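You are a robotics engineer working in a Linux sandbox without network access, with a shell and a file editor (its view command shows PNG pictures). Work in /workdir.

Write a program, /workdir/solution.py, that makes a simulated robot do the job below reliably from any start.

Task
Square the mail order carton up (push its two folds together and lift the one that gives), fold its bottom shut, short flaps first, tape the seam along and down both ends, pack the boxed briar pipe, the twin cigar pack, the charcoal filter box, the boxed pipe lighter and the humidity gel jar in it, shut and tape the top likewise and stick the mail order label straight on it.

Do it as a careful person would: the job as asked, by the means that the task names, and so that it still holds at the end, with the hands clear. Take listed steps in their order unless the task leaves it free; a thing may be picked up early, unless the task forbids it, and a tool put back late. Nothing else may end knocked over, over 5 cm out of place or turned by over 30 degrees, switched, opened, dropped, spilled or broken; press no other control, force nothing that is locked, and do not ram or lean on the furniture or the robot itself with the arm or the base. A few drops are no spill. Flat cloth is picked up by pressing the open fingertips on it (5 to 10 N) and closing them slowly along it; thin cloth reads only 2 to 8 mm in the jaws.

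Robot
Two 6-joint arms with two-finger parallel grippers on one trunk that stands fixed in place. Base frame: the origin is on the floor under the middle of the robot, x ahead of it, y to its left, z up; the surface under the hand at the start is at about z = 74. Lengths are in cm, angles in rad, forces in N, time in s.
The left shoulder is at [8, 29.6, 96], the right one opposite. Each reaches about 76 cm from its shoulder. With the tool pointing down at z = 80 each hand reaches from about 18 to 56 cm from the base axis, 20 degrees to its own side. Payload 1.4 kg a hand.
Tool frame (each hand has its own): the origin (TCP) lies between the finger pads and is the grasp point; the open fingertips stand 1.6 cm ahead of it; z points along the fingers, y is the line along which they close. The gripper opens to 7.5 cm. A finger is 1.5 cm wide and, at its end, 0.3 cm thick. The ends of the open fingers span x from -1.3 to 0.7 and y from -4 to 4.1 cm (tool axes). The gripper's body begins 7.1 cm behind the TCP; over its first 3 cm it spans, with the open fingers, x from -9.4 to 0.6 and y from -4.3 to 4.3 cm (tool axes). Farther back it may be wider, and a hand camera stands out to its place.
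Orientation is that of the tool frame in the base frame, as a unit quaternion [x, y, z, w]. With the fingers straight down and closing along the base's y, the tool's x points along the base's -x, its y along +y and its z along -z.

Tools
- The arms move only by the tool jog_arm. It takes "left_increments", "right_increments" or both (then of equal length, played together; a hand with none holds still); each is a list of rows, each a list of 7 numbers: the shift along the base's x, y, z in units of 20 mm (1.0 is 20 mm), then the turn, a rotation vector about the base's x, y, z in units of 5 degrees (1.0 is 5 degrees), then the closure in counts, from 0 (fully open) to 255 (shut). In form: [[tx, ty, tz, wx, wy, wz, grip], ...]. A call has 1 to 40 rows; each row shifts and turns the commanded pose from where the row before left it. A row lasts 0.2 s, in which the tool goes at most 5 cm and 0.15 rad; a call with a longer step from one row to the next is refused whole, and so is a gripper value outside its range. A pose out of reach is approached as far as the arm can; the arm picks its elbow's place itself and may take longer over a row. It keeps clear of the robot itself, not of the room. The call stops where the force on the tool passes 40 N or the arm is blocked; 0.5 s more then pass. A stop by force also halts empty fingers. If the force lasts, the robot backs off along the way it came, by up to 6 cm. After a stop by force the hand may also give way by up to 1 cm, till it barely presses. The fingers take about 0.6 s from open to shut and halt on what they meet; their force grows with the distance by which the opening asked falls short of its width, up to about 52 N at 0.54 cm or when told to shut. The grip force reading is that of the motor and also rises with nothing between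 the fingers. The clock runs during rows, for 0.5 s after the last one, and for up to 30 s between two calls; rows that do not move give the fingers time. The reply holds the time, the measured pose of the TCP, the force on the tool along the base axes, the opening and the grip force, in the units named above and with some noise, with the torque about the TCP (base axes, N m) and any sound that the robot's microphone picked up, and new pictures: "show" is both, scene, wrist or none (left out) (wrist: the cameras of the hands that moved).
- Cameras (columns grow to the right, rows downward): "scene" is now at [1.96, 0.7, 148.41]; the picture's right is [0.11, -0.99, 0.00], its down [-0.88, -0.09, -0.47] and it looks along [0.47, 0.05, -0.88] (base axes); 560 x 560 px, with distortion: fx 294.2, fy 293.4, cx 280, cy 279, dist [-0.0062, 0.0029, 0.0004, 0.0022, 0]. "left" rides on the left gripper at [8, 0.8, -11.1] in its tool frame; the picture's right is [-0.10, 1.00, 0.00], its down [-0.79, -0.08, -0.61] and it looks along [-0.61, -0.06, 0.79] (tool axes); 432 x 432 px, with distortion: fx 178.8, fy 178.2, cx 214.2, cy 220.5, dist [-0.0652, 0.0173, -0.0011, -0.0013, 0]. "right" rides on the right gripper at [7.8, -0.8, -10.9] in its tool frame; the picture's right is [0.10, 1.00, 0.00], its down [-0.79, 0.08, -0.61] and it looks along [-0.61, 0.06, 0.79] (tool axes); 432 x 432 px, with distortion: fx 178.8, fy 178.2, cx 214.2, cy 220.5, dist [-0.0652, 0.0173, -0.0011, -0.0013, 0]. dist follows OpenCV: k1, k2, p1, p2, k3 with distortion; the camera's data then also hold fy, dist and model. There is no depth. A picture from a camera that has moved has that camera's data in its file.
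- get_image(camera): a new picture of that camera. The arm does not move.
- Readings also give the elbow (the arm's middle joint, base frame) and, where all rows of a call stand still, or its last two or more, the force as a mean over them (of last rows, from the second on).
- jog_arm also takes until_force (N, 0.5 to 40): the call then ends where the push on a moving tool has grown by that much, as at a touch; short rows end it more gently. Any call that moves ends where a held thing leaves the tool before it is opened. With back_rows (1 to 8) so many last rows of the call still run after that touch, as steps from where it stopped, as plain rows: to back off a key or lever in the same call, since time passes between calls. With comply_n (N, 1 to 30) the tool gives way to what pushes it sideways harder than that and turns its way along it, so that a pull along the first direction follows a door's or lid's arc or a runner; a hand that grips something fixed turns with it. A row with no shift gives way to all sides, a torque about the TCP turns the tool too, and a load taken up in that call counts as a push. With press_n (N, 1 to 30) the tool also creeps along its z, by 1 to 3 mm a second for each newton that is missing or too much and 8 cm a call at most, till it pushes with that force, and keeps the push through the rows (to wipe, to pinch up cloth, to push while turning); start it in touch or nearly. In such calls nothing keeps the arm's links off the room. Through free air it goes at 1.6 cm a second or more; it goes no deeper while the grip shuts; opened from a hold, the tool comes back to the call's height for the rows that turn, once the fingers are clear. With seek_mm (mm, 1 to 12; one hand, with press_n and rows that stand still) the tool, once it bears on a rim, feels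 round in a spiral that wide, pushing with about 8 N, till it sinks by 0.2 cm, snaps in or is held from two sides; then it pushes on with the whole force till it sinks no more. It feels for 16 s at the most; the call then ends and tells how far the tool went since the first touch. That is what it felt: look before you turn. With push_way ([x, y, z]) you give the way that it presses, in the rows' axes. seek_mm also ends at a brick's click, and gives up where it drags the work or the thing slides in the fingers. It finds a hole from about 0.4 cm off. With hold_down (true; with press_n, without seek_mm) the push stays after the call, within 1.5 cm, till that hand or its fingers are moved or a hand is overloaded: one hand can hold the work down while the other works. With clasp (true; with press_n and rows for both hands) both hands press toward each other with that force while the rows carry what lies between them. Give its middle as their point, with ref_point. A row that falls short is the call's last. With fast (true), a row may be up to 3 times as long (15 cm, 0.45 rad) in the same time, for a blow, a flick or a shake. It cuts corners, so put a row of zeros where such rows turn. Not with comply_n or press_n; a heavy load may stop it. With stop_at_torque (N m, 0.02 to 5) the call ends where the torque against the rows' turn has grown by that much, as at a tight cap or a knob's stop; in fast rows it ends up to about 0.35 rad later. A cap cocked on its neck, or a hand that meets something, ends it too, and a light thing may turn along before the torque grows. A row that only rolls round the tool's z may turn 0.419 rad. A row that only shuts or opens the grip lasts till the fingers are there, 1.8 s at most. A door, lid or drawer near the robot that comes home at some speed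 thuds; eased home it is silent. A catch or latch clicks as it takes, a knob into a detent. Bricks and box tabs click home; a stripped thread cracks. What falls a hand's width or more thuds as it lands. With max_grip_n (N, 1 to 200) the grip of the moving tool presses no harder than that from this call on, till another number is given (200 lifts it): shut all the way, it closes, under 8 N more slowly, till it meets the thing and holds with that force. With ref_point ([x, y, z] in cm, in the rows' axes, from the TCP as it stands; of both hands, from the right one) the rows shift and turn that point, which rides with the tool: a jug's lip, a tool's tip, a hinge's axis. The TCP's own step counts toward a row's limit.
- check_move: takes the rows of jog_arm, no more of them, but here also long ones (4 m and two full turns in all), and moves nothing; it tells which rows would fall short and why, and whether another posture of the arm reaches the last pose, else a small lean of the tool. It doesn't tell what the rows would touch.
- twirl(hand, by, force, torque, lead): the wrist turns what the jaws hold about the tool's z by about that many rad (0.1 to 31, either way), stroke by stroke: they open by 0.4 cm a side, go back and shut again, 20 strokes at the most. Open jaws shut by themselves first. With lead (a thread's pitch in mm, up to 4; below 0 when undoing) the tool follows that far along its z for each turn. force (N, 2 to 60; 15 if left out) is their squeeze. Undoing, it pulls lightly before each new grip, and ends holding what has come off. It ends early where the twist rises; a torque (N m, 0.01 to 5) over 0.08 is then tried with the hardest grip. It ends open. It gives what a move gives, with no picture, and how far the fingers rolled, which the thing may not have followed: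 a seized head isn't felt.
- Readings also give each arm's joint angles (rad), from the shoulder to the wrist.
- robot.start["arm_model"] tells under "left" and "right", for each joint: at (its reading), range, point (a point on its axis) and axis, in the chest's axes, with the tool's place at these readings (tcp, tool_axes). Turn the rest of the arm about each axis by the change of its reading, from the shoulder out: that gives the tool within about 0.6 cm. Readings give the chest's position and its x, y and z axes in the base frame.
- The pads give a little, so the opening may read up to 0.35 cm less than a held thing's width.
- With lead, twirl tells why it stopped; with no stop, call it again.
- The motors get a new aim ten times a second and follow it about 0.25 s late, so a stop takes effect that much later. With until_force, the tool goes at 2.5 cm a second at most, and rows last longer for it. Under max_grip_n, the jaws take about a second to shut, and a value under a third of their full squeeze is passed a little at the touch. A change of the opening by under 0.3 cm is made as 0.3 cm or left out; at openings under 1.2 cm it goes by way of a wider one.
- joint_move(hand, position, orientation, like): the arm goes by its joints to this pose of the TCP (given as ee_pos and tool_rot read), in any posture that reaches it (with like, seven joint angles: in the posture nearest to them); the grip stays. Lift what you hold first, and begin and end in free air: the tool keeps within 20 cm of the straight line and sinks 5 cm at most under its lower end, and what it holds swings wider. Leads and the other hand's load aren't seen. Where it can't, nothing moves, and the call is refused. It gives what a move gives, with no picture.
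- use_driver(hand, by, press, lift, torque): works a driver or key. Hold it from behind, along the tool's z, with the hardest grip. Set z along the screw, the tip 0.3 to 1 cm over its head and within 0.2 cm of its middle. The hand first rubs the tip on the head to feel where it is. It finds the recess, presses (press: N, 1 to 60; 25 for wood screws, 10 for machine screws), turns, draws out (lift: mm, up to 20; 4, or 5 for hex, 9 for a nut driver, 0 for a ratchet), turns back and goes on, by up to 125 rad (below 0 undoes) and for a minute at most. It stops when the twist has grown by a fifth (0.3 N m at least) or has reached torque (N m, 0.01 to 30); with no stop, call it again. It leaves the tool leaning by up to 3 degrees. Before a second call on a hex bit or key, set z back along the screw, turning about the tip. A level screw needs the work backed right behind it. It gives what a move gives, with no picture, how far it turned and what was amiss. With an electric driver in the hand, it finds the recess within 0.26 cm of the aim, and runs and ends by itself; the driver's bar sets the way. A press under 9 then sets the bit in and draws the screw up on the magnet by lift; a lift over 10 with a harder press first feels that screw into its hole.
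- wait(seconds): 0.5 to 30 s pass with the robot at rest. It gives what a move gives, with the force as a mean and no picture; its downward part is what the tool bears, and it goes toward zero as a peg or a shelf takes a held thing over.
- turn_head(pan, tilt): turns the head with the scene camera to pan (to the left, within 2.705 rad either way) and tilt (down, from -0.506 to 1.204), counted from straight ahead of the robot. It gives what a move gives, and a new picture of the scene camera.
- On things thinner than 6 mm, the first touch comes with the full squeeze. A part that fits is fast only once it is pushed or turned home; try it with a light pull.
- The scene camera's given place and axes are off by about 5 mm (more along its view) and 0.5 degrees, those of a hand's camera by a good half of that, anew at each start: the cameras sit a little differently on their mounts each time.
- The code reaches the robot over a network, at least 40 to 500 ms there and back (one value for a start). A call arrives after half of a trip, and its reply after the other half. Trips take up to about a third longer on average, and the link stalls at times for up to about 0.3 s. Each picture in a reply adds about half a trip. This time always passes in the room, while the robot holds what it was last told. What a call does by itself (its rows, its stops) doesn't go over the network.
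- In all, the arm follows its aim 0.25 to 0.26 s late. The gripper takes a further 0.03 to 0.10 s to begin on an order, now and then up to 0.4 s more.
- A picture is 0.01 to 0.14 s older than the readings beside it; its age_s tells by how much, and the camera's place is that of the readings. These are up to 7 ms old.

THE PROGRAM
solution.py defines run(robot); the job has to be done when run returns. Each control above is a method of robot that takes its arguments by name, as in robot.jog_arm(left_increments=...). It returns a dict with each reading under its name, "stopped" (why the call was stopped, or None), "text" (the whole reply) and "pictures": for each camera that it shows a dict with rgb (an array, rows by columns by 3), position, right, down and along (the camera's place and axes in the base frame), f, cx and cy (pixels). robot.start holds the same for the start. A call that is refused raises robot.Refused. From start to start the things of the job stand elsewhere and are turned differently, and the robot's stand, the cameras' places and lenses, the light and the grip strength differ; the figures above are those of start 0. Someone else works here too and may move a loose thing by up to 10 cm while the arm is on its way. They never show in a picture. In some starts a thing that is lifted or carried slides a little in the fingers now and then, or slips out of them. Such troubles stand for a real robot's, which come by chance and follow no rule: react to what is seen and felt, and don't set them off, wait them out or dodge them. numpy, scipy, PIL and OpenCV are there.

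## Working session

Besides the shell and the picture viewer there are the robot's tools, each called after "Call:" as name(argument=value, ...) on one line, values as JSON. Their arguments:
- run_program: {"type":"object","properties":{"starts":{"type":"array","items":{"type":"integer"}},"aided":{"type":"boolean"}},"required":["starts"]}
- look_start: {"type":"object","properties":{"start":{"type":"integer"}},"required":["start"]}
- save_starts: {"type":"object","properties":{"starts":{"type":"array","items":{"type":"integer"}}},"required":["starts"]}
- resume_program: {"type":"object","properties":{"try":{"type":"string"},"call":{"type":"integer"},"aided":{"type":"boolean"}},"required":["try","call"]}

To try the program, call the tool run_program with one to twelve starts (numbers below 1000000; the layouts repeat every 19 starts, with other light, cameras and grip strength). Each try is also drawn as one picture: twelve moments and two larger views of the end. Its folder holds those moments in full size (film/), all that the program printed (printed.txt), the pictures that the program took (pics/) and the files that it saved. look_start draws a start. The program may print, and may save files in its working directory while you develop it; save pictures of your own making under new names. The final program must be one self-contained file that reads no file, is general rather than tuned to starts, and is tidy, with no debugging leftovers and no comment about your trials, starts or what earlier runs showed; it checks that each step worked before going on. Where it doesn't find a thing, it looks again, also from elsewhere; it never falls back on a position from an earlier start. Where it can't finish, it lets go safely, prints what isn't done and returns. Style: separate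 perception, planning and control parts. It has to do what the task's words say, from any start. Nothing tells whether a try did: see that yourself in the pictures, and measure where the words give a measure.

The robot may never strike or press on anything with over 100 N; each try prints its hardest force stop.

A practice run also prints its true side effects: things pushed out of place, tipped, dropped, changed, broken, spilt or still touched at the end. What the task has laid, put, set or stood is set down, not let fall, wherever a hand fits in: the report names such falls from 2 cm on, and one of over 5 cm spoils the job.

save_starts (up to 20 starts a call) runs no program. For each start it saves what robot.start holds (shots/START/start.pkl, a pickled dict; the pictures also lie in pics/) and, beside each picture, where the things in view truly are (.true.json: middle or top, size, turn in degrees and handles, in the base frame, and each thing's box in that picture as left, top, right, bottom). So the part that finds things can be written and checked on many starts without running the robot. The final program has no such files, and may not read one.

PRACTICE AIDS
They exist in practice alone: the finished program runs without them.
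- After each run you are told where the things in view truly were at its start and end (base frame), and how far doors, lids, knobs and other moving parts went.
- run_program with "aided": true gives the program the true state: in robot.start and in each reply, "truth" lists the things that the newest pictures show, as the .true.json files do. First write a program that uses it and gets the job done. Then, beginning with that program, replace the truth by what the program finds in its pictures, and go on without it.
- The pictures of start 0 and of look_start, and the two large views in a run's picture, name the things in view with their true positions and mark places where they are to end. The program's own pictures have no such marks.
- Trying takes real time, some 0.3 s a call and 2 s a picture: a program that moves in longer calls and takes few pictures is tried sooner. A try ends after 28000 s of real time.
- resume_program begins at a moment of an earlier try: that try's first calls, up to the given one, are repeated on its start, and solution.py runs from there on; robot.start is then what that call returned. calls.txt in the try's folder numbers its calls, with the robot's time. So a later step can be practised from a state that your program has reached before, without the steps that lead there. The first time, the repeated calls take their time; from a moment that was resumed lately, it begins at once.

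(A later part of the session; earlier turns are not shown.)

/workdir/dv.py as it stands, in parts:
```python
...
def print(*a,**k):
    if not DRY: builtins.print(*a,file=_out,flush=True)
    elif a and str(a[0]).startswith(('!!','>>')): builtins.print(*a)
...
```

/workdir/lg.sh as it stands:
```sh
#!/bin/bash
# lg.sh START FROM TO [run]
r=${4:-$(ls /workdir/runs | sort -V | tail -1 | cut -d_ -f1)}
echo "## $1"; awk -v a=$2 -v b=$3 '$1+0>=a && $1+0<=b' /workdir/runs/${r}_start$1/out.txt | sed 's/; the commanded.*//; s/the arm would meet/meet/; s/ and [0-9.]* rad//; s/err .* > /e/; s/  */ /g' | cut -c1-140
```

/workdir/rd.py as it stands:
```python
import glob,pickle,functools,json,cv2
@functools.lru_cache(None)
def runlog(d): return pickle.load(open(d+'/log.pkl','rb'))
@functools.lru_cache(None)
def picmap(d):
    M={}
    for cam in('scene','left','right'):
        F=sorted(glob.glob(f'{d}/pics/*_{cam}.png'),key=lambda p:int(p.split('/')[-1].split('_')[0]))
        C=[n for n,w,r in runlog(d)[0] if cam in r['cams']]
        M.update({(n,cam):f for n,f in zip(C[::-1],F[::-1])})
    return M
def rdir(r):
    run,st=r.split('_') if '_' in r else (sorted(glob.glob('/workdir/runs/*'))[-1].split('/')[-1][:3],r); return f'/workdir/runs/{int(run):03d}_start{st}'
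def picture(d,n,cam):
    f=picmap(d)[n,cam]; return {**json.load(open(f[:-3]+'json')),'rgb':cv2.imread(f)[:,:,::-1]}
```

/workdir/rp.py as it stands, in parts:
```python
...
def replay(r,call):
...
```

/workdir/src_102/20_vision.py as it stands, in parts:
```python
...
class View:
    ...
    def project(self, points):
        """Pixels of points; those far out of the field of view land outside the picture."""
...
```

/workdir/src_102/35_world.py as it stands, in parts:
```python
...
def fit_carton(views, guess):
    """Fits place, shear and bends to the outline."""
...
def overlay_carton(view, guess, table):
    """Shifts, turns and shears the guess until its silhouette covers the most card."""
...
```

```bash
cd /workdir; export OMP_NUM_THREADS=1; cat src/35_world.py; ls runs/102_start275/pics | tail -20; python3 m.py - 1 3 102_275:474-479
```

```text
# ======================================================================================
# Perception: keeping track of the carton and the other things
# ======================================================================================

@dataclass
class Carton:
    """The opened carton. It stands or lies; `upper` are the flaps that point up or to the robot."""
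    place: Place
    lying: bool = False
    shear: float = 90.0
    upper: tuple = (0, 0, 0, 0)
    lower: tuple = (0, 0, 0, 0)

    @property
    def height(self):
        return WALL + (FLAP if self.lower[1] < 45 else BOARD / 2)

    @property
    def play(self):
        """How far the shear may have changed unseen: the walls stay square only once they are."""
        return 1 if self.shear > 80 else 15

    @property
    def rim(self):
        """The frame at the height of the upper hinges, in the middle of the carton once it is square."""
        return self.place.sub(WIDTH / 2 * (sind(self.shear) - 1), -WIDTH / 2 * cosd(self.shear), up=self.height)

    @property
    def solids(self):
        if self.lying:
            return self.place.put(lying_solids(self.shear, self.upper, self.lower))
        return self.place.sub(up=self.height - WALL / 2).put(tube_solids(self.shear, self.upper, self.lower))

    def but(self, **changes):
        return replace(self, **changes)

    def under(self, place):
        """The carton that stands with its rim's frame over a place."""
        return self.but(place=place.sub(WIDTH / 2 * (1 - sind(self.shear)), WIDTH / 2 * cosd(self.shear)), lying=False)


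def fit_carton(views, guess):
    """Fits place, shear and bends to the outline."""
    def carton(values):
        sway = values[8] * np.array([1, 0, -1, 0])
        return guess.but(place=Place(*values[:3]), shear=values[3], upper=tuple(values[4:8]),
                         lower=tuple(guess.lower + sway))

    bends = [0.5 if bend > 87 else 6 for bend in guess.upper]
    fit = fit_outlines(lambda values: [(view, carton(values).solids, "card") for view in views],
                       [*guess.place, guess.shear, *guess.upper, 0], [2, 2, 6, guess.play, *bends, 3], (14, 10, 7, 5, 3, 2, 2))
    return fit.support, carton(fit.values)


def overlay_carton(view, guess, table):
    """Shifts, turns and shears the guess until its silhouette covers the most card."""
    room = view.silhouette(table.put([np.vstack([TABLE_TOP, TABLE_TOP + 25 * Z])]))
    evidence = cv2.pyrDown((2 * view.mask("card") * room - 1) * (1 - view.hidden))
    middle = guess.place.at(up=guess.height / 2)
    pixel = view.project(middle)
    reach = int(7 * view.focal[0] / norm(middle - view.position))
    trials = []
    for turned, shear in itertools.product(range(-30, 31, 6), np.arange(-(guess.play // 5), guess.play // 5 + 1) * 10):
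        trial = guess.but(place=guess.place.sub(yaw=turned), shear=max(guess.shear + shear, 3))
        scores = cv2.matchTemplate(np.pad(evidence, reach), cv2.pyrDown(view.silhouette(trial.solids)), cv2.TM_CCORR)
        _, score, _, spot = cv2.minMaxLoc(scores)
        x, y, _ = view.on_level(pixel + 2 * (np.array(spot) - reach), middle[2])[0]
        trials.append((score, trial.but(place=Place(x, y, trial.place.yaw))))
    return max(trials, key=lambda trial: trial[0])[1]


class World:
    """Where the table, the carton and the other things were last seen."""

    def __init__(self):
        self.errors = {"scene": np.zeros(6), LEFT: np.zeros(15), RIGHT: np.zeros(15)}
        self.table = None
        self.carton = None
        self.places = {}

    @property
    def boards(self):
        return self.carton.solids if self.carton else []

    def solids(self, but=()):
        solids = [solid for name, place in self.places.items() if name not in but for solid in place.put(SHAPES[name].solids)]
        return solids + self.boards

    def bounds(self, but=()):
        return [box for name, place in self.places.items() if name not in but for box in place.put(SHAPES[name].bounds)]

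    @staticmethod
    def with_rest(name, place):
        """A thing, and the flat carton if the place is on that."""
        return (name, FLAT) if place and place.z > TABLE_Z else (name,)

    def fit(self, views, name, guess):
        return fit_thing(views, name, guess, self.bounds(self.with_rest(name, guess)) + self.boards)

    def obstacles(self, but=(), carton=False):
        """The loose things, the robot's trunk and whatever may stand beyond the table's edges."""
        depth, width = TABLE_SIZE / 2 + 10
        walls = [corners((depth, depth + 30), (-width, width), (-74, 100))]
        walls += [corners((10 - depth, depth), (side * width, side * (width + 30)), (-74, 100)) for side in (1, -1)]
        return self.bounds(but) + self.table.put(walls) + TRUNK + self.boards * carton

    def room_on_table(self, points):
        return (TABLE_SIZE / 2 - np.abs(self.table.local(points)[..., :2])).min(-1)

    def survey(self, scene, names):
        """Looks for things in the scene camera's view and tells which were not found."""
        self.table = self.table or find_table(scene)
        if self.table is None:
            return list(names)
        missing = []
        for name in names:
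            areas = [self.places[name], None] if name in self.places else [None]
            if name in GOODS and FLAT in self.places:
                areas += [on_flat_carton(self.places[FLAT], 0, left) for left in (2, -18)]
            for near in areas:
                place = find_thing(scene, name, self.table, self.solids(but=self.with_rest(name, near)), near)
                if place and name != LEAFLET:
                    place = self.fit([scene], name, place)
                if place:
                    self.places[name] = place
                    break
            else:
                missing.append(name)
        return missing

    def confirm(self, views, name):
        """Refines the place of a thing and tells whether it still lies there. For a good, the hand's view comes first."""
        for some in [views] * (name not in GOODS) + [[view] for view in views[::-1]]:
            place = self.fit(some, name, self.places[name])
            if place:
                self.places[name] = place
                return True
        return False

    def follow_carton(self, views, guesses=()):
        """Refines the carton's place and shape, also from other guesses, and tells whether it was found."""
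        def unobstructed(view):
            clutter = view.silhouette(self.bounds(), 1) * (1 - view.silhouette(self.carton.solids, 2))
            other = copy.copy(view)
            other.hidden = np.maximum(view.hidden, clutter * cv2.dilate(view.mask("card"), np.ones((3, 3))))
            return other

        views, guesses = [unobstructed(view) for view in views], (self.carton, *guesses)
        fits = [fit_carton(views, guess) for guess in guesses]
        if len(fits) > 1 or fits[0][0] < 0.75:
            fits += [fit_carton(views, overlay_carton(views[0], guess, self.table)) for guess in guesses]
        support, carton = max(fits, key=lambda fit: fit[0])
        if support > 0.45:
            self.carton = carton
        return support > 0.45


def roll_level(view, tcp, axes, grip):
    """Where along its axle a hand's camera sees the roll of the gun that the hand holds by `grip`; NaN if it is not seen."""
    change = grip.axes @ axes.T
    view = view.seen_from(grip.tcp + change @ (view.position - tcp), change @ view.axes)
    fit = fit_outlines(lambda shift: [(view, [SHAPES[GUN].solids[0] + shift], "card")], ZERO, (1, 1, 1), (24, 16, 10, 6, 4, 3, 2))
    return fit.values[2] if fit.support > 0.45 else np.nan


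def shows_tape(view, rim):
    """Whether the seam has a stronger colour than the flaps beside it, all along."""
    def saturation(across, along):
        points, = rim.put([corners(across, along + np.array([-0.5, 0, 0.5]), (0.3,))])
        return np.median(view.sample(view.hsv, view.project(points))[:, 1])

    return all(saturation((-1, 0, 1), along) > saturation((-6, -5, 5, 6), along) + 0.06 for along in np.linspace(-10, 10, 9))


def shows_inside(view, name, carton):
    """Whether a patch of a good's colour is seen through the carton's opening."""
    mouth = view.silhouette(carton.rim.put([corners((1 - WIDTH / 2, WIDTH / 2 - 1), (1 - LENGTH / 2, LENGTH / 2 - 1), (FLAP,))]))
    pixels = (view.mask(SHAPES[name].colour) * mouth * (1 - view.hidden)).sum()
    return pixels * (norm(view.position - carton.place.at()) / view.focal[0]) ** 2 > 14


def shows_label(view, place):
    return view.share("white", *place.put([corners(range(-2, 6), range(-3, 4), (0,))])) > 0.4


def fit_label(view, guess):
    """The place of the label on the carton, or None."""
    fit = fit_outlines(lambda values: [(view, Place(*values, guess.z).put([LABEL]), "white")], [*guess], (2, 2, 15), (6, 4, 3, 2, 2))
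    place = Place(*fit.values, guess.z)
    return place if shows_label(view, place) else None


494_right.json
494_right.png
499_scene.json
499_scene.png
500_right.json
500_right.png
501_scene.json
501_scene.png
503_scene.json
503_scene.png
505_scene.json
505_scene.png
516_scene.json
516_scene.png
517_scene.json
517_scene.png
518_scene.json
518_scene.png
520_left.json
520_left.png
(560, 1680, 3)
```

View /workdir/v/a.png

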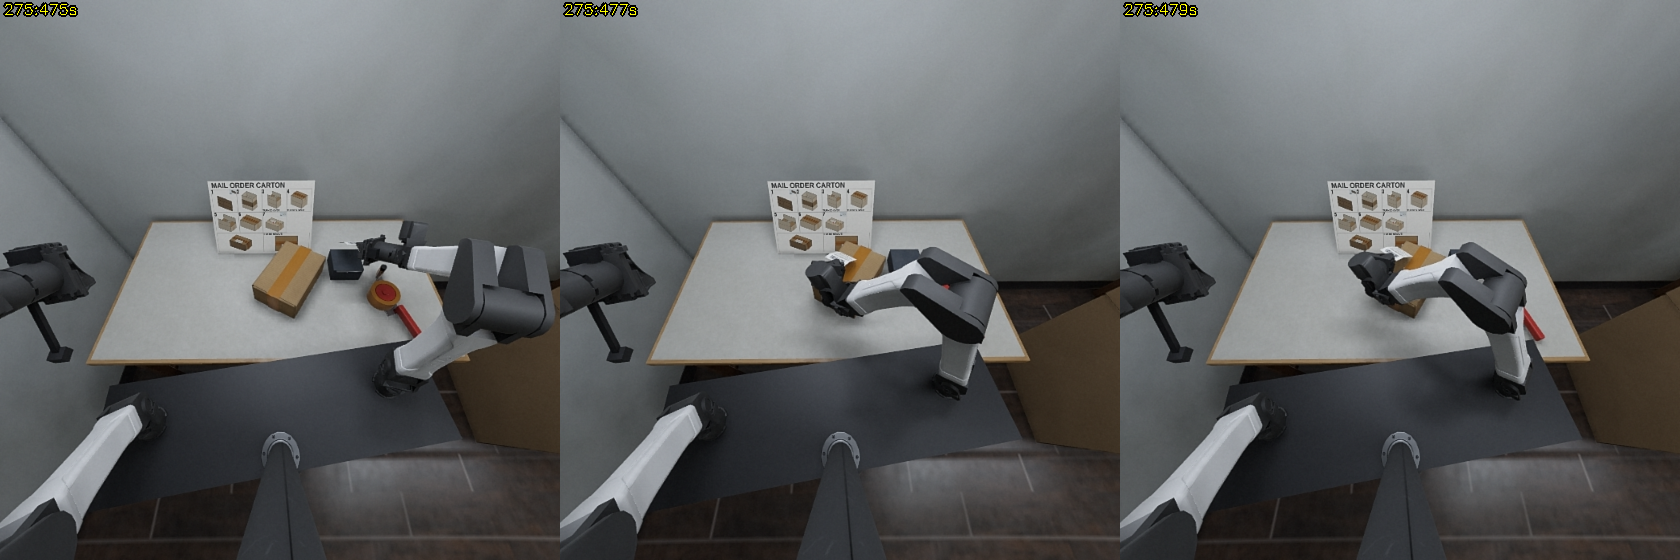

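```bash
cd /workdir; cat rp.py; sed -n 1,244p src/20_vision.py
```

```text
"""replay of perception states"""
import lib,sys
from lib import *
from rd import *
def states(r): return runlog(rdir(r))[1]
def replay(r,call):
    d=rdir(r); n,kind,nv,a,st=[s for s in runlog(d)[1] if s[0]==call][0]; D=pickle.loads(st); H=D.pop('hands')
    for h,x in H.items(): x.arm.shift=x.arm.shoulder-Arm(h).shoulder
    job=Job.__new__(Job); job.__dict__.update(D); b=job.body=Body.__new__(Body); b.hands,b.left,b.right=H,H[LEFT],H[RIGHT]
    L={k:x for k,w,x in runlog(d)[0]}; cams=[(k,L[k]['cams'][0]) for k in range(n-nv+1,n+1)]
    class R:
        def get_image(s,camera): return {'pictures':{camera:picture(d,[k for k,c in cams if c==camera][0],camera)}}
    b.robot=R(); return job,job.look(*[c for k,c in cams[1:]]),a,tru(L[cams[0][0]])
# ======================================================================================
# Perception: pictures and outline fitting
# ======================================================================================

# Ranges of hue, saturation and brightness, with the table's white as 1.
COLOURS = {
    "card": ((18, 48), (0.27, 1), (0.06, 9)),
    "red": ((-20, 14), (0.42, 1), (0.07, 9)),
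    "gun": ((-20, 44), (0.5, 1), (0.15, 9)),
    "yellow": ((41, 66), (0.52, 1), (0.35, 9)),
    "green": ((68, 160), (0.25, 1), (0.06, 9)),
    "blue": ((205, 240), (0.15, 1), (0.12, 9)),
    "cream": ((-20, 62), (0.06, 0.6), (0.3, 9)),
    "ivory": ((-20, 62), (0.065, 0.31), (0.3, 9)),
    "print": ((-20, 25), (0.12, 1), (0.15, 9)),
    "dark": ((-60, 300), (0, 0.55), (0, 0.58)),
    "white": ((-60, 300), (0, 0.2), (0.58, 9)),
}

LETTERED = "red", "green", "blue", "yellow", "ivory"


class View:
    """A picture, balanced to the white of the room, with the camera that took it."""

    def __init__(self, picture):
        self.position = np.array(picture["position"], float)
        self.axes = frame(np.array(picture["along"], float), np.array(picture["right"], float))
        self.focal = np.array([picture["f"], picture.get("fy", picture["f"])], float)
        self.centre = np.array([picture["cx"], picture["cy"]], float)
        self.distortion = np.array(picture.get("dist", np.zeros(5)), float)
        rgb = np.asarray(picture["rgb"], np.float32)
        self.rgb = (rgb / self.white_of(rgb)).astype(np.float32)
        self.bleached = (rgb.max(-1) > 252) & (self.rgb.mean(-1) > 1)
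        self.light = self.rgb ** 2.2
        self.hsv = cv2.cvtColor(cv2.GaussianBlur(self.rgb, (0, 0), 0.6), cv2.COLOR_RGB2HSV)
        self.hidden = np.zeros(rgb.shape[:2], np.float32)
        self.masks = {}

    @staticmethod
    def white_of(rgb):
        pixels = rgb[::3, ::3].reshape(-1, 3) + 1
        level = pixels.mean(1)
        tint = np.log(pixels / level[:, None])
        bright = (level > np.percentile(level, 60)) & (pixels.max(1) < 255)
        cast = ZERO
        for radius in (0.25, 0.1, 0.05):
            near = bright & (norm(tint - cast) < radius)
            cast = np.median(tint[near], 0) if near.any() else cast
        return np.exp(cast + (0.012, 0, -0.012)) * np.percentile(level, 92)

    def seen_from(self, position, axes):
        other = copy.copy(self)
        other.position, other.axes = position, axes
        return other

    def brush(self, radius):
        """A square of pixels that reaches about so far on the table."""
        return np.ones((2 * int(radius * self.focal[0] / max(self.position[2] - TABLE_Z, 15)) + 1,) * 2)

    def mask(self, colour):
        """Where a colour shows. Round its red print, ivory may be bleached by the light."""
        if colour not in self.masks:
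            hue = (self.hsv[..., 0] + 60) % 360 - 60
            inside = np.ones_like(hue)
            for values, (low, high) in zip((hue, self.hsv[..., 1], self.hsv[..., 2]), COLOURS[colour]):
                inside *= (values >= low) & (values <= high)
            if colour == "ivory":
                inside = np.maximum(inside, self.bleached * cv2.dilate(self.mask("print"), self.brush(1.7)))
            self.masks[colour] = cv2.morphologyEx(inside, cv2.MORPH_CLOSE, self.brush(0.45 * (colour in LETTERED)))
        return self.masks[colour]

    def project(self, points):
        """Pixels of points; those far out of the field of view land outside the picture."""
        local = (points - self.position) @ self.axes
        depth = np.maximum(local[..., 2], 0.5 * norm(local[..., :2]) + 1e-6)
        x, y = local[..., 0] / depth, local[..., 1] / depth
        k1, k2, p1, p2, k3 = self.distortion
        r = x * x + y * y
        gain = 1 + r * (k1 + r * (k2 + r * k3))
        bent = np.stack([x * gain + 2 * p1 * x * y + p2 * (r + 2 * x * x),
                         y * gain + 2 * p2 * x * y + p1 * (r + 2 * y * y)], -1)
        return bent * self.focal + self.centre

    def on_level(self, pixels, z):
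        """Where the rays through pixels meet the height z."""
        flat = (np.asarray(pixels, float).reshape(-1, 1, 2) - self.centre) / self.focal
        flat = cv2.undistortPoints(flat, np.eye(3), self.distortion).reshape(-1, 2)
        rays = np.c_[flat, np.ones(len(flat))] @ self.axes.T
        return self.position + rays * (z - self.position[2]) / np.minimum(rays[:, 2:], -1e-3)

    @staticmethod
    def sample(image, pixels, outside=0.0):
        grid = np.asarray(pixels, np.float32)
        values = cv2.remap(image, grid.reshape(len(grid), -1, 2), None, cv2.INTER_LINEAR,
                           borderMode=cv2.BORDER_CONSTANT, borderValue=outside)
        return values.reshape(grid.shape[:-1] + image.shape[2:])

    def silhouette(self, solids, border=0):
        image = np.zeros_like(self.hidden)
        for solid in solids:
            cv2.fillConvexPoly(image, cv2.convexHull(np.int32(8 * self.project(solid))), 1, shift=3)
        return cv2.dilate(image, np.ones((2 * border + 1,) * 2))

    def without(self, solids, border=0):
        """The view with all that lies behind the solids marked as hidden."""
        other = copy.copy(self)
        other.hidden = np.maximum(self.hidden, self.silhouette(solids, border))
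        return other

    def without_clutter(self, boxes, thing, colour):
        """Hides the boxes that stand before a thing, and of those behind it what has its colour."""
        rays = np.linspace(self.position, np.vstack(thing), 70)[:-2]
        other = self.without([box for box in boxes if gaps(rays, [box]).min() < 1 and box[:, 2].max() > TABLE_Z + 2])
        alike = self.silhouette(boxes) * self.mask(colour) * (1 - self.silhouette(thing, 2))
        other.hidden = np.maximum(other.hidden, cv2.dilate(alike, np.ones((5, 5))))
        return other

    def without_balls(self, centres, radii):
        rays = centres - self.position
        front = (rays @ self.axes[:, 2] > 1) & (norm(rays) > 1.3 * radii)
        ring = cylinder(0, 0, 1, (0,))[::2]
        return self.without([self.position + ray + radius * ring @ frame(ray, self.axes[:, 0]).T
                             for ray, radius in zip(rays[front], radii[front])], 2)

    def visible(self, pixels):
        return self.sample(self.hidden, pixels, outside=1.0) < 0.01

    def share(self, colour, points):
        """The share of the visible points that show a colour; NaN if few are visible."""
        pixels = self.project(points)
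        seen = self.visible(pixels)
        return float(self.sample(self.mask(colour), pixels)[seen].mean()) if seen.mean() > 0.3 else np.nan


class Outline:
    """Points on the silhouette of convex solids, matched to the edges of a colour in a view."""

    def __init__(self, view, solids, colour, reach):
        self.first, self.second, self.part = self.trace(view, solids)
        self.count = 0
        self.normals = self.targets = np.zeros((0, 2))
        if len(self.part):
            self.match(view, solids, colour, reach)

    @staticmethod
    def trace(view, solids):
        def flatten(points):
            rays = points - view.position
            return rays[:, :2] / np.maximum(-rays[:, 2:], 0.5)

        vertices = np.vstack(solids)
        flat = flatten(vertices)
        first, second, part, hulls, offset = [], [], [], [], 0
        for solid in solids:
            hull = offset + cv2.convexHull(flat[offset:offset + len(solid)].astype(np.float32),
                                           returnPoints=False)[:, 0]
            offset += len(solid)
            hulls.append(flat[hull])
            for i, j in zip(hull, np.roll(hull, -1)):
                length = norm(vertices[i] - vertices[j])
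                count = int(np.clip(length / 0.8 + 0.5, 0, 60))
                first += [i] * count
                second += [j] * count
                part += list((np.arange(count) + 0.5) / max(count, 1))
        first, second, part = np.array(first, int), np.array(second, int), np.array(part)[:, None]
        along = flat[second] - flat[first] + 1e-9
        beside = flatten(vertices[first] * (1 - part) + vertices[second] * part)
        free = np.ones(len(part), bool)
        for step in (0.004, 0.02):
            probes = beside + step * unit(along[:, ::-1] * (1, -1))
            for hull in hulls[:len(hulls) * (len(hulls) > 1)]:
                edges, rays = np.roll(hull, -1, 0) - hull, probes[:, None] - hull
                free &= ~(edges[:, 0] * rays[..., 1] > edges[:, 1] * rays[..., 0]).all(1)
        return first[free], second[free], part[free]

    def pixels(self, view, solids, shift=0.0):
        vertices, part = np.vstack(solids), self.part + shift
        return view.project(vertices[self.first] * (1 - part) + vertices[self.second] * part)

    def match(self, view, solids, colour, reach):
        pixels = self.pixels(view, solids)
        along = unit(self.pixels(view, solids, 1e-3) - pixels + 1e-12)
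        normals = along[:, ::-1] * (-1, 1)
        steps = np.arange(-reach - 3, reach + 3.1, 0.5)
        lines = pixels[:, None] + steps[:, None] * normals[:, None]
        shades = sum(view.sample(view.light, lines + k * along[:, None]) for k in (-1, 0, 1)) / 3
        inside, seen = view.sample(view.mask(colour), lines), view.visible(lines)

        def at(values, k):
            return values[:, 6 + k:len(steps) - 6 + k]

        def slope(k):
            return norm(at(shades, k + 1) + at(shades, k + 2) - at(shades, k - 1) - at(shades, k - 2))

        before, peak, after = slope(-1), slope(0), slope(1)
        border = np.maximum(at(inside, -3), at(inside, -5)) * (1 - at(inside, 5))
        score = np.sqrt(peak) * (border > 0.5) * (peak >= before) * (peak >= after)
        score *= at(seen, -5) * at(seen, 5) * np.exp(-0.5 * (steps[6:-6] / reach) ** 2)
        best = np.arange(len(pixels)), score.argmax(1)
        fine = 0.25 * (after - before)[best] / ((2 * peak - after - before)[best] + 1e-6)
        found = score[best] > 0.3
        self.count = int(view.visible(pixels).sum())
        self.targets = (pixels + (steps[6:-6][best[1]] + fine)[:, None] * normals)[found]
        self.normals = normals[found]
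        self.first, self.second, self.part = self.first[found], self.second[found], self.part[found]

    def misses(self, view, solids):
        return ((self.pixels(view, solids) - self.targets) * self.normals).sum(1)


@dataclass
class Fit:
    values: np.ndarray
    support: float
    spread: np.ndarray


def fit_outlines(model, guess, doubt, reaches=(12, 8, 5, 3, 2, 2), prior=None):
    """Fits the values of model(values) -> [(view, solids, colour)] to the views' edges.

    The fit's support is the share of the visible outline that lies on an edge.
    """
    values, doubt = np.array(guess, float), np.array(doubt, float)
    prior = values.copy() if prior is None else prior
    for reach in reaches:
        outlines = [Outline(*term, reach) for term in model(values)]

        def misses(trial):
            return np.concatenate([line.misses(*term[:2]) for line, term in zip(outlines, model(trial))])

        miss = misses(values)
        slopes = np.stack([(misses(values + step) - miss) / 1e-3 for step in 1e-3 * np.diag(doubt)], 1)
        change, scale = np.zeros(len(values)), max(0.25 * reach, 0.5)
        for widen in (3, 2, 1.5, 1, 1):
            weights = 1 / (1 + ((miss + slopes @ change) / (scale * widen)) ** 2) ** 2 / (2 * scale) ** 2
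            normal = slopes.T @ (slopes * weights[:, None]) + np.eye(len(values))
            change = -np.linalg.solve(normal, slopes.T @ (weights * miss) + (values - prior) / doubt)
        values += change * doubt
    hits = (np.abs(misses(values)) < 1.2).sum()
    return Fit(values, hits / max(sum(line.count for line in outlines), 12),
               np.sqrt(np.diag(np.linalg.inv(normal))) * doubt)
```

```bash
cd /workdir; cat src/60_control.py; for r in 101 102; do for d in runs/${r}_start*; do awk '/===== 13/{f=1} /===== 14/{f=0} f&&/plan stick_labe/{g=1} f&&g&&/SEE/{printf "%s | ", $NF} END{print FILENAME}' $d/out.txt; done; done
```

```text
# ======================================================================================
# Control
# ======================================================================================

ROW_TIME, ROW_SHIFT, ROW_TURN, ROWS_PER_CALL = 0.2, 4.6, 0.14, 40
FRICTION_LAG = np.radians([0.2, 0.47, 0.36, 0.26, 0.45, 0.3])
SAG = np.radians([0.0, 0.15, -0.24, 0.08, -0.04, 0.09])
HARDEST_GRIP = 200
SLIPPED = re.compile(r"row (?P<row>\d+) \((?P<hand>left|right) hand\): the held thing left")
FELL_SHORT = re.compile(r"(?P<hand>left|right) hand out of reach.*?row (?P<row>\d+).*?short by (?P<by>[\d.]+) cm")


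class Trouble(Exception):
    """A step did not work."""


def expect(condition, trouble):
    if not condition:
        raise Trouble(trouble)


@dataclass
class Cargo:
    """What a hand carries, in tool axes."""
    boxes: list = ()
    weight: float = 0.0
    centre: np.ndarray = field(default_factory=ZERO.copy)

    @classmethod
    def of(cls, boxes, aim, weight, centre):
        return cls([(box - aim.tcp) @ aim.axes for box in boxes], weight, (centre - aim.tcp) @ aim.axes)

    @property
    def balls(self):
        return np.pad(filled(self.boxes, 2.5), ((0, 0), (0, 1))) if self.boxes else ()


class Hand:
    """One soft arm: it pushes by being told to go beyond where it is meant to be."""

    def __init__(self, name, reply):
        self.name, self.arm, self.cargo = name, Arm(name), Cargo()
        self.read(reply)
        self.aim = Aim(ZERO, DOWN, self.width)
        self.give_in()
        self.adrift = False

    def read(self, reply):
        self.readings = np.array(reply[self.name + "_joint angles"], float)[[0, 1, 3, 4, 5, 6]]
        self.width = reply[self.name + "_grip_width"]
        self.read_pose = (np.array(reply[self.name + "_ee_pos"], float),
                          Rotation.from_quat(reply[self.name + "_tool_rot"]).as_matrix())

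    def give_in(self):
        """Takes the measured pose as the aim, as the robot does after a stop."""
        self.aim, self.wanted = self.pose(), self.joints
        self.told, self.told_pose = self.readings, self.read_pose
        self.lag = self.trim = np.zeros(6)
        self.adrift = True

    def recalibrate(self, arm):
        self.wanted = self.wanted + arm.offsets - self.arm.offsets
        self.arm = arm
        self.aim = self.pose(self.wanted)

    @property
    def joints(self):
        return self.readings + self.arm.offsets

    def pose(self, joints=None):
        tcp, axes, _, _ = self.arm.chain(self.joints if joints is None else joints)
        return Aim(tcp + axes @ self.aim.ref, axes, self.aim.opening, ref=self.aim.ref)

    @property
    def miss(self):
        return self.pose().point - self.aim.point

    def balls(self, loaded=True):
        return self.arm.balls(self.joints, self.width, self.cargo.balls if loaded else ())

    def held_boxes(self):
        pose = self.pose()
        return [pose.tcp + box @ pose.axes.T for box in self.cargo.boxes]

    def order(self, joints, aim):
        """The joint readings to ask for, so that the arm gets to `joints` and pushes as aimed."""
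        tcp, axes, _, _ = self.arm.chain(joints)
        strain = self.arm.strain(joints, aim.point, aim.force, aim.moment)
        strain = strain + self.arm.strain(joints, tcp + axes @ self.cargo.centre, self.cargo.weight * Z)
        self.lag = np.clip(self.lag + 2 * (joints - self.wanted), -FRICTION_LAG, FRICTION_LAG)
        self.trim = self.trim * np.exp(-3 * np.abs(joints - self.wanted).max())
        self.wanted, self.aim = joints, aim
        order = joints + strain + self.lag + SAG + self.trim - self.arm.offsets
        return np.clip(order, JOINT_LOW - 0.02, JOINT_HIGH + 0.02)

    def trail(self, order, count):
        return np.linspace(self.told, order, count + 1)

    def rows_needed(self, order):
        tcps, axes, _, _ = Arm(self.name).chain(self.trail(order, 8))
        shifts, turns = norm(np.diff(tcps, axis=0)), norm(to_rotvec(axes[1:] @ axes[:-1].swapaxes(1, 2)))
        return int(8 * max(shifts.max() / ROW_SHIFT, turns.max() / ROW_TURN)) + 1

    def tell(self, order):
        self.told, self.told_pose = order, Arm(self.name).chain(order)[:2]

    def row(self, order):
        tcp, axes = self.told_pose
        self.tell(order)
        shift, turned = self.told_pose[0] - tcp, np.degrees(to_rotvec(self.told_pose[1] @ axes.T))
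        return [*(shift / 2).tolist(), *(turned / 5).tolist(), int(round(255 * (1 - np.clip(self.aim.opening / WIDE, 0, 1))))]

    def halt(self, before, order, short):
        """Notes that the rows have ended `short` cm before an order."""
        length = norm(np.subtract(*Arm(self.name).chain(np.array([before, order]))[0]))
        self.tell(order + (before - order) * min(short / (length + 1e-6), 1))
        self.adrift = True


class Body:
    """Moves the two arms and takes pictures."""

    def __init__(self, robot):
        self.robot = robot
        self.hands = {name: Hand(name, robot.start) for name in SIDE}
        self.left, self.right = self.hands[LEFT], self.hands[RIGHT]
        self.heard = ""

    def play(self, steps, **options):
        """Sends steps, each {hand: (joints, aim)}, as rows.

        It goes on where a mere flap has left the fingers, or where a row has fallen a little short.
        """
        hands = {name: self.hands[name] for name in steps[0]}
        rows, trails, owners = {name: [] for name in hands}, {name: [hand.told] for name, hand in hands.items()}, [0]
        for k, step in enumerate(steps):
            orders = {name: hand.order(*step[name]) for name, hand in hands.items()}
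            count = max(hand.rows_needed(orders[name]) for name, hand in hands.items())
            owners += [k] * count
            for name, hand in hands.items():
                trails[name] += list(hand.trail(orders[name], count)[1:])
                rows[name] += [hand.row(order) for order in trails[name][-count:]]
        still = {name: (hand.wanted, hand.aim) for name, hand in self.hands.items()}
        for first in range(0, len(owners) - 1, ROWS_PER_CALL):
            increments = {name + "_increments": rows[name][first:first + ROWS_PER_CALL] for name in hands}
            try:
                reply = self.take(self.robot.jog_arm(**increments, **options), hands)
            except self.robot.Refused as refusal:
                for name, hand in hands.items():
                    hand.tell(trails[name][first])
                raise Trouble(f"a move was refused: {refusal}") from refusal
            slip, short = SLIPPED.search(reply["stopped"] or ""), FELL_SHORT.search(reply["text"])
            if slip and not self.hands[slip["hand"]].cargo.weight:
                return self.play([{**still, **step} for step in steps[owners[first + int(slip["row"])]:]], **options)
            expect(not reply["stopped"], reply["stopped"])
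            if short:
                row = first + int(short["row"])
                for name, hand in hands.items():
                    hand.halt(*trails[name][row - 1:row + 1], float(short["by"]) * (name == short["hand"]))
                expect(float(short["by"]) < 3, f"the {short['hand']} arm is hemmed in")
                return self.play(steps[owners[row] + 1:], **options) if owners[row] < owners[-1] else None

    def take(self, reply, moving):
        self.heard += reply.get("heard") or ""
        for name, hand in self.hands.items():
            if name in moving:
                hand.read(reply)
            if reply["stopped"]:
                hand.give_in()
            hand.read(reply)
        return reply

    def regain(self, name):
        """A stop leaves the robot's commanded pose uncertain. A move to a given pose, in free air, makes it known again."""
        hand = self.hands[name]
        if hand.adrift:
            tcp, axes = hand.told_pose
            with contextlib.suppress(self.robot.Refused):
                reply = self.robot.joint_move(hand=name, position=tcp.tolist(), like=np.insert(hand.told, 2, 0).tolist(),
                                              orientation=Rotation.from_matrix(axes).as_quat().tolist())
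                hand.adrift = bool(self.take(reply, [name])["stopped"])

    def move(self, left=None, right=None, speed=10.0, hold=0, **options):
        """Takes the hands in step through their aims, on straight lines."""
        ways = {name: way if isinstance(way, list) else [way] for name, way in ((LEFT, left), (RIGHT, right)) if way}
        starts = {name: self.hands[name].aim for name in ways}
        steps = []
        for k in range(max(map(len, ways.values()))):
            ends = {name: way[min(k, len(way) - 1)] for name, way in ways.items()}
            time = max(starts[name].time_to(ends[name], speed) for name in ways)
            for part in np.linspace(0, 1, int(time / ROW_TIME) + 2)[1:]:
                aims = {name: starts[name].toward(ends[name], part) for name in ways}
                steps.append({name: (self.hands[name].arm.reach(aim), aim) for name, aim in aims.items()})
            starts = ends
        self.play(steps + steps[-1:] * hold, **options)

    def swing(self, routes, opening=None, pace=1.0):
        """Takes hands through postures, {hand: [joints]}, on straight lines of their joints."""
        paths = {name: np.array([self.hands[name].wanted, *route]) for name, route in routes.items()}
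        lengths = {name: np.cumsum(np.r_[0, np.abs(np.diff(path, axis=0)).max(1) + 1e-6]) for name, path in paths.items()}
        count = int(max(length[-1] for length in lengths.values()) / (0.09 * pace)) + 1
        steps = []
        for part in np.cumsum(np.r_[0.25, 0.6, np.ones(count), 0.6, 0.25]) / (count + 1.7):
            step = {}
            for name, path in paths.items():
                joints = np.array([np.interp(part * lengths[name][-1], lengths[name], angles) for angles in path.T])
                aim = self.hands[name].pose(joints)
                step[name] = joints, aim if opening is None else aim.but(opening=opening)
            steps.append(step)
        self.play(steps)

    def relax(self):
        """Takes all push off the hands, where they are."""
        for hand in self.hands.values():
            hand.aim, hand.wanted = hand.pose(), hand.joints
        self.move(self.left.aim, self.right.aim, hold=3)

    def settle(self, *names):
        """Takes out what friction has left between the aims and the measured poses."""
        for name in names:
            hand = self.hands[name]
            hand.trim = hand.trim + np.clip(hand.wanted - hand.joints, -0.015, 0.015)
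        self.move(**{name: self.hands[name].aim for name in names})

    def grip(self, name, opening=SHUT, force=HARDEST_GRIP):
        """Shuts or opens the fingers and gives their opening."""
        self.move(**{name: self.hands[name].aim.but(opening=opening)}, hold=4, max_grip_n=force)
        return self.hands[name].width

    def turn_head(self, pan, tilt):
        self.robot.turn_head(pan=pan, tilt=tilt)

    def picture(self, camera):
        """A view in which all that the robot itself covers is marked as hidden."""
        view = View(self.robot.get_image(camera=camera)["pictures"][camera])
        for hand in self.hands.values():
            centres, radii = hand.balls(loaded=False)
            view = view.without_balls(centres, 1.15 * radii + 0.7)
        return view.without([PLATE], 3) if camera == "scene" else view


(-0.1,0.2,-0.0)0.3 | (0.1,0.0,-0.1)0.1 | runs/101_start252/out.txt
(-0.2,0.1,0.0)0.3 | (0.0,0.1,0.0)0.1 | runs/101_start253/out.txt
(0.2,0.1,0.0)0.4 | (0.1,-0.0,0.0)0.1 | runs/101_start254/out.txt
(-0.2,0.1,0.0)0.3 | (-0.1,0.0,0.0)0.1 | runs/101_start255/out.txt
(-0.1,0.2,0.0)0.2 | (-0.0,0.1,0.0)0.1 | runs/101_start256/out.txt
(-0.3,0.1,-0.0)0.3 | (-0.2,-0.0,-0.1)0.2 | runs/101_start257/out.txt
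(-0.1,0.3,0.0)0.4 | (0.2,0.2,0.0)0.3 | runs/101_start258/out.txt
(-0.0,0.1,0.0)0.1 | (-0.0,0.1,0.0)0.2 | runs/101_start259/out.txt
(-0.2,0.1,0.0)0.4 | (-0.1,0.0,0.0)0.2 | runs/101_start260/out.txt
(-0.1,0.2,0.0)0.2 | (0.0,0.2,0.0)0.2 | runs/101_start261/out.txt
(-0.2,0.1,0.0)0.3 | (-0.2,0.1,0.0)0.2 | runs/101_start262/out.txt
(-0.0,0.1,0.0)0.2 | (0.0,-0.0,0.0)0.0 | runs/101_start263/out.txt
runs/102_start264/out.txt
(-0.2,0.2,0.0)0.3 | (-0.1,0.1,0.0)0.2 | runs/102_start265/out.txt
(-0.5,0.1,0.0)0.6 | (-0.3,-0.0,0.0)0.3 | runs/102_start266/out.txt
(-0.1,0.1,0.0)0.2 | (-0.1,0.0,0.0)0.1 | runs/102_start267/out.txt
(0.0,0.3,0.0)0.3 | (0.0,0.2,0.0)0.2 | runs/102_start268/out.txt
(-0.1,0.3,0.0)0.4 | (0.0,0.1,0.0)0.1 | runs/102_start269/out.txt
(0.0,0.1,0.0)0.2 | (0.1,-0.0,0.0)0.1 | runs/102_start270/out.txt
(0.1,0.1,0.0)0.2 | (0.1,-0.1,0.0)0.1 | runs/102_start273/out.txt
(2.4,1.9,-0.0)4.4 | (3.6,3.2,-0.0)6.1 | (-0.1,-0.0,-0.1)0.2 | runs/102_start275/out.txt
runs/102_start276/out.txt
(-0.1,0.3,-0.0)0.3 | (0.1,0.1,-0.1)0.1 | runs/102_start277/out.txt
(-0.2,0.1,0.0)0.4 | (-0.2,-0.0,0.0)0.2 | (-0.2,-0.1,0.0)0.2 | (-0.1,-0.1,0.0)0.2 | runs/102_start279/out.txt
```

```bash
cd /workdir; export OMP_NUM_THREADS=1; cat > t.py <<'E'
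from rp import *
job,views,a,T=replay('102_275',477)
w=job.world; c=w.carton; print(c)
v=views[0]
print('plain',fit_carton([v],c))
g=overlay_carton(v,c,w.table); print('ov',g, fit_carton([v],g))
img=(np.clip(v.rgb,0,1)*255*(1-0.5*v.hidden[...,None])).astype(np.uint8)
img=cv2.resize(img,None,fx=4,fy=4,interpolation=cv2.INTER_CUBIC)
for cc,col in ((c,(0,255,0)),(fit_carton([v],c)[1],(0,0,255)),(fit_carton([v],g)[1],(255,0,0))):
    for s in cc.solids: cv2.polylines(img,[cv2.convexHull(np.int32(4*v.project(s)+1.5))],True,col,1)
cv2.imwrite('v/a.png',img[850:1450,850:1550,::-1])
E
python3 t.py; cat tsee.py; ./lg.sh 270 465 480 102;  ./lg.sh 279 450 475 102
```

```text
Carton(place=Place(x=np.float64(47.563120145183525), y=np.float64(-11.766680571001409), yaw=np.float64(50.849299138581806), z=74.0), lying=False, shear=np.float64(91.39108588371016), upper=(np.float64(90.0), np.float64(90.0), np.float64(89.9932337555065), np.float64(90.0)), lower=(np.float64(85.16609592566195), np.float64(90.0), np.float64(94.83390407433805), np.float64(90.0)))
plain (np.float64(0.45454545454545453), Carton(place=Place(x=np.float64(48.6315273043399), y=np.float64(-10.92249606014437), yaw=np.float64(48.03717592297748), z=74.0), lying=False, shear=np.float64(91.24082029588583), upper=(np.float64(90.0), np.float64(90.0), np.float64(89.9932337555065), np.float64(90.0)), lower=(np.float64(85.16609592566195), np.float64(90.0), np.float64(94.83390407433805), np.float64(90.0))))
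ov Carton(place=Place(x=np.float64(49.79233259775025), y=np.float64(-9.735306443147591), yaw=np.float64(38.849299138581806), z=74.0), lying=False, shear=np.float64(91.39108588371016), upper=(np.float64(90.0), np.float64(90.0), np.float64(89.9932337555065), np.float64(90.0)), lower=(np.float64(85.16609592566195), np.float64(90.0), np.float64(94.83390407433805), np.float64(90.0))) (np.float64(0.375), Carton(place=Place(x=np.float64(50.29357594142197), y=np.float64(-10.133267583808951), yaw=np.float64(39.21987517341754), z=74.0), lying=False, shear=np.float64(91.3931932795256), upper=(np.float64(90.0), np.float64(90.0), np.float64(89.99320544938992), np.float64(90.0)), lower=(np.float64(85.16609592566195), np.float64(90.0), np.float64(94.83390407433805), np.float64(90.0))))
"""re-runs all carton fits with guesses and prints those that are off"""
from rp import *
from multiprocessing import Pool
import os
R=[os.path.basename(d).replace('_start','_') for d in sorted(glob.glob('runs/*')) if d[5:8] in sys.argv[1].split(',') and os.path.exists(d+'/log.pkl')]
def one(r):
    o=[]; W={n:w for n,w,x in runlog(rdir(r))[0]}
    for s in states(r):
        if s[1].lower().startswith(('conf','surv')) or not any(g.shear<80 for g in s[3][-1]): continue
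        job,views,a,T=replay(r,s[0]); w=job.world
        sh=[T[k]['now'] if k[0] in 'lr' else 180-T[k]['now'] for k in T if 'wall' in k]
        if not sh or 'carton' not in T: continue
        ok=w.follow_carton(views,a[-1]); c=w.carton
        o.append((r,s[0],W[s[0]][:14],np.round(c.upper),c.lying,*np.round([c.shear-sh[0] if ok else 99,wrap(c.place.yaw-T['carton']['yaw']-90,180)],1)))
    return o
with Pool(2) as P: res=sum(P.map(one,R),[])
print(len(res))
for x in res:
    if max(map(abs,x[5:]))>2.5 or x[2].startswith('fold_left') and x[3][3]<40: print(*x)
## 270
466 SEE 1 (44.3,-14.4,45.4) s91 [90 90 89 90] e(0.1,0.1,0.0)0.1
467 ===== 13 stick the label on
468 plan peel_label424 r 1.4 12 38 0
471 CONFIRM label feeder 1 (45.0,-46.5,-12.9) lab(-0.2,-0.1,0.1)
472 peel_label426 R(-0.2,0.1,-0.1) 
473 peel_label427 R(0.2,-0.1,0.2) 
474 peel_label429 R(0.5,-0.2,0.7)w0.02 stopped in row 13 (right hand): the force on the tool passed its limit at 40 N (the readings are from
474 PRINT Trouble: stopped in row 13 (right hand): the force on the tool passed its limit at 40 N (the readings are from after the stop)
475 attempt36/let_go236 
476 attempt36/back_off247 R(0.2,0.1,0.1) 
478 attempt36/park112 
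479 attempt36/park112 
480 SEE 1 (44.3,-14.4,45.4) s91 [90 90 89 90] e(0.1,0.0,0.0)0.1
## 279
450 peel_label430 R(-0.1,0.2,-0.1) 
453 plan stick_labe440 r 0.0 38 45 0
455 SEE 1 (42.4,-16.7,46.3) s91 [90 90 89 90] e(-0.2,0.1,0.0)0.4
456 stick_labe441 R(-0.2,0.1,-0.4) 
457 stick_labe442 
458 stick_labe444 R(0.4,-0.2,0.4) 
459 stick_labe444 R(0.9,-0.3,0.8) 
460 stick_labe444 R(-0.0,0.6,0.2)w1.43 
461 stick_labe444 R(0.0,0.6,0.6) 
462 stick_labe444 R(0.0,0.6,0.3) 
463 stick_labe445 R(0.3,0.6,0.1)w6.23 stopped in row 2 (right hand): the force on the tool passed its limit at 40 N (the readings are from a
463 PRINT Trouble: stopped in row 2 (right hand): the force on the tool passed its limit at 40 N (the readings are from after the stop)
464 attempt36/let_go236 R(0.1,-0.5,-0.1)w7.50 
465 attempt36/back_off245 
466 attempt36/back_off247 R(0.0,-0.7,-0.6) 
468 attempt36/park112 R(-0.3,-0.2,0.2) 
469 attempt36/park112 
470 SEE 1 (42.5,-16.5,45.2) s91 [90 90 89 90] e(-0.2,-0.0,0.0)0.2
471 plan stick_labe437 r 0.5 38 45 0
473 SEE 1 (42.5,-16.6,45.2) s91 [90 90 89 90] e(-0.2,-0.1,0.0)0.2
474 stick_labe438 R(-0.2,0.0,-0.2) 
475 stick_labe446 R(0.1,-0.1,-0.1) 
```

View /workdir/v/a.png

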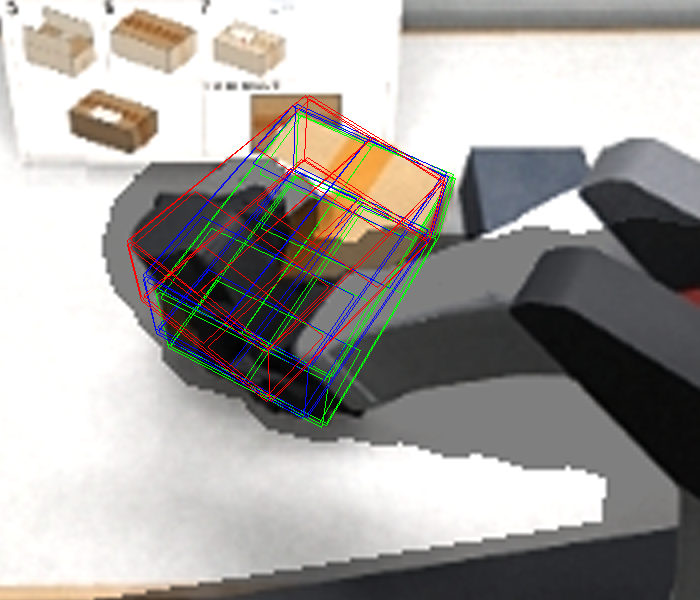

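```bash
cd /workdir; cat devrun.py | sed -n 1,140p; cat ed.py; ls runs | cut -d_ -f1 | sort | uniq -c | tail -15; df -h . | tail -1
```

```text
"""dev wrapper: logs calls, checkpoints stages"""
import lib,traceback,time,os
from lib import *
SH={'left wall':'W','right wall':'W','left bottom flap':'lb','right bottom flap':'rb','front bottom flap':'nb','back bottom flap':'fb','left top flap':'lt','right top flap':'rt','back top flap':'nt','front top flap':'ft'}
Hand.adrift=False
TN={**NAMES,GUN:'red tape gun',FEEDER:'label'}
v=lambda a:'('+','.join('%.1f'%x for x in a)+')'
def where():
    S=traceback.extract_stack(); a=[f for f in S if '80_job' in f.filename and f.name!='push_against_hold'][-1:]+[f for f in S if '70_sk' in f.filename][-1:]
    return '/'.join(f'{f.name[:10]}{f.lineno}' for f in a)
class Proxy:
    def __init__(s,robot,show): s.r=robot; s.start=robot.start; s.Refused=robot.Refused; s.n=0; s.out=open('out.txt','w',buffering=1); s.T=tru(robot.start); s.ang={}; s.show=show; s.log=[]; s.stage=0
    def say(s,*a): print(s.n,*a,file=s.out)
    def __getattr__(s,name):
        def call(**k):
            w=where()
            if name=='jog_arm' and s.stage in s.show and not any(x in w for x in('/go','get_r')): k['show']='scene'
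            rep=getattr(s.r,name)(**k); s.n+=1; T=tru(rep); s.T=T; s.log.append((s.n,w,{**{a:b for a,b in rep.items() if a not in('pictures','text')},'cams':list(rep.get('pictures') or ())}))
            rep.pop('truth',0); return rep
        return call
    def angles(s):
        o=''
        for n,k in SH.items():
            if n in s.T and abs(s.T[n]['now']-s.ang.get(k,0))>2.5: s.ang[k]=s.T[n]['now']; o+=f' {k}{s.ang[k]:.0f}'
        return o
def carton_err(c,T):
    M=np.array([b.mean(0) for b in c.solids[::3]]); E=[M[norm(M-t['centre']).argmin()]-t['centre'] for n,t in T.items() if n.endswith('wall') or n=='carton']
    return v(np.mean(E,0))+'%.1f'%norm(np.array(E)).max() if E else '?'
def peer(job,P):
    for h,sd in SIDE.items():
        def build(az,el,roll):
            eye=rot_z(sd*az)@rot_x(sd*el)@(0,sd*20,0); cam=frame(np.array([-.61,-.06*sd,.79]),np.array([-.1*sd,1,0]))
            return {'enter':[Aim(eye+(0,sd*12.5,-4),frame(-eye,np.cross(-eye,Z))@rot_z(roll)@cam.T,WIDE,ref=np.array([8,.8*sd,-11.]))]}
        g=Gesture(h,build,az=(0,20,-20,40,55),el=(35,48,58),roll=range(0,360,20)); c=g.rate(job.arms[h],job.rim(),job.world.obstacles(carton=True))
        if c.min()<1.5:
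            with contextlib.suppress(Trouble): job.travel(h,g.way(c.argmin(),job.rim())['enter'][0]); job.sight(h); P.say('PEER',h); job.park(h)
def make(last=99,show=(),resume=None,hook=None,once=(),at=None):
    def run(robot):
        P=Proxy(robot,show); states=[]; take=Body.take
        def take2(b,rep,mv):
            was={h:(H.aim,H.wanted.copy(),H.readings,H.width) for h,H in b.hands.items()}
            try: return take(b,rep,mv)
            finally:
                o=''
                for h,H in b.hands.items():
                    a,_,q,wd=was[h]
                    if np.abs(q-H.readings).max()>.01 or abs(wd-H.width)>.1: o+=f' {h[0].upper()}{v(H.pose().point-a.point)}'+(f'w{H.width:.2f}' if abs(wd-H.width)>.1 else '')
                w=where(); ang=P.angles(); hd=(rep.get('heard') or '').replace('rip, ','r')+''.join(re.findall(r'out of reach.*?\((.*?)\)',rep['text']))
                if '/go' not in w and 'get_r' not in w or ang or hd or rep['stopped']: P.say(w+o+ang,hd,rep['stopped'] or '')
        Body.take=take2
        def state(): return pickle.dumps({**{k:x for k,x in job.__dict__.items() if k not in('body','layout')},'hands':job.body.hands})
        fc=World.follow_carton
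        def fc2(w,views,*a,**k):
            states.append((P.n,'carton',len(views),a,state())); e=carton_err(w.carton,P.T); r=fc(w,views,*a,**k); c=w.carton
            P.say('  SEE',int(r),v(c.place),'s%.0f'%c.shear+'L'*c.lying,np.int32(c.upper),'err',e,'>',carton_err(c,P.T)); return r
        World.follow_carton=fc2
        def err(w,n):
            if TN.get(n) not in P.T or n not in w.places: return 0,''
            t=P.T[TN[n]]; p=w.places[n]; e=[p.x-t['centre'][0],p.y-t['centre'][1],0 if n==JAR else wrap(p.yaw-t['yaw'],90)]; return max(abs(e[0]),abs(e[1]),abs(e[2])/7),n[:3]+v(e)
        cf=World.confirm
        def cf2(w,views,n):
            states.append((P.n,'confirm',len(views),(n,),state())); r=cf(w,views,n); P.say('  CONFIRM',n,int(r),v(w.places[n]),err(w,n)[1]); return r
        World.confirm=cf2
        sv=World.survey
        def sv2(w,sc,names):
            states.append((P.n,'survey',1,(list(names),),state())); r=sv(w,sc,names); bad=[e for m,e in(err(w,n) for n in names) if m>.5]
            if r or bad and w.errors['scene'].any(): P.say('  SURVEY missing',r,*bad)
            return r
        World.survey=sv2
        ch=Worker.choose
        def ch2(j,g,p,*a):
            c=j.rate(g,p,*a); P.say('  plan',where().split('/')[0],g.hand[0],'%.1f'%c.min(),*g.styles[c.argmin()].values()); return ch(j,g,p,*a)
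        Worker.choose=ch2
        sr=Job.see_roll
        def sr2(j): x=sr(j); P.say('  ROLL %.2f'%x); return x
        Job.see_roll=sr2
        lib.print=lambda *a:P.say('PRINT',*a)
        first=0
        if resume:
            first=resume[1]; n,d,hands=pickle.load(open(glob.glob(f'/workdir/runs/{resume[0]}/ck{first}_*.pkl')[0],'rb')); P.n=n
            if at:
                D=pickle.loads([s for s in pickle.load(open(f'/workdir/runs/{resume[0]}/log.pkl','rb'))[1] if s[0]==at][0][-1]); hands=D.pop('hands'); d.update(D); P.n=at; d['layout'].world=d['world']
            job=Job.__new__(Job); job.__dict__.update(d); b=job.body=Body.__new__(Body); b.robot,b.hands,b.left,b.right,b.heard=P,hands,hands[LEFT],hands[RIGHT],''
        else: job=Job(P)
        try:
            if hook: hook(job,P)
            for k,(name,step) in list(enumerate(job.steps().items()))[first:last+2]:
                pickle.dump((P.n,{a:b for a,b in job.__dict__.items() if a!='body'},job.body.hands),open(f'ck{k}_{P.n}.pkl','wb'))
                if k>last: break
                P.stage=k; P.say('=====',k,name); [job.attempt(f) if k not in once else f() for f in step]
                if k==1: L=job.layout; P.say('layout',*(v(p) for p in(L.opening,L.setting[BOTTOM],L.folding[BOTTOM],L.taping[BOTTOM],L.lying,L.setting[TOP],L.folding[TOP],L.taping[TOP])))
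            P.say('END ok')
            if last>=14: peer(job,P)
        except Trouble as e: P.say('END TROUBLE',e); P.get_image(camera='scene'); P.say(P.angles())
        except Exception: P.say('END ERROR',traceback.format_exc()[-900:])
        pickle.dump((P.log,states),open('log.pkl','wb'))
    return run
import glob
def sub(f,a,b):
    f=glob.glob(f'/workdir/src/{f}*')[0] if f[0].isdigit() else f
    s=open(f).read(); assert s.count(a)==1,(f,a,s.count(a)); open(f,'w').write(s.replace(a,b))
def between(f,a,b,new):
    """replaces from the start of a up to (not including) b"""
    f=glob.glob(f'/workdir/src/{f}*')[0] if f[0].isdigit() else f
    s=open(f).read(); assert s.count(a)==1,(f,a,s.count(a)); i=s.index(a); j=s.index(b,i+1) if b else len(s); open(f,'w').write(s[:i]+new+s[j:])
      5 088
      1 089
      1 090
     12 091
      1 092
      1 093
     12 094
      1 095
      1 096
      1 097
      1 098
      1 099
      1 100
     12 101
     12 102
/dev/vda        252G   12G   70G  14% /
```

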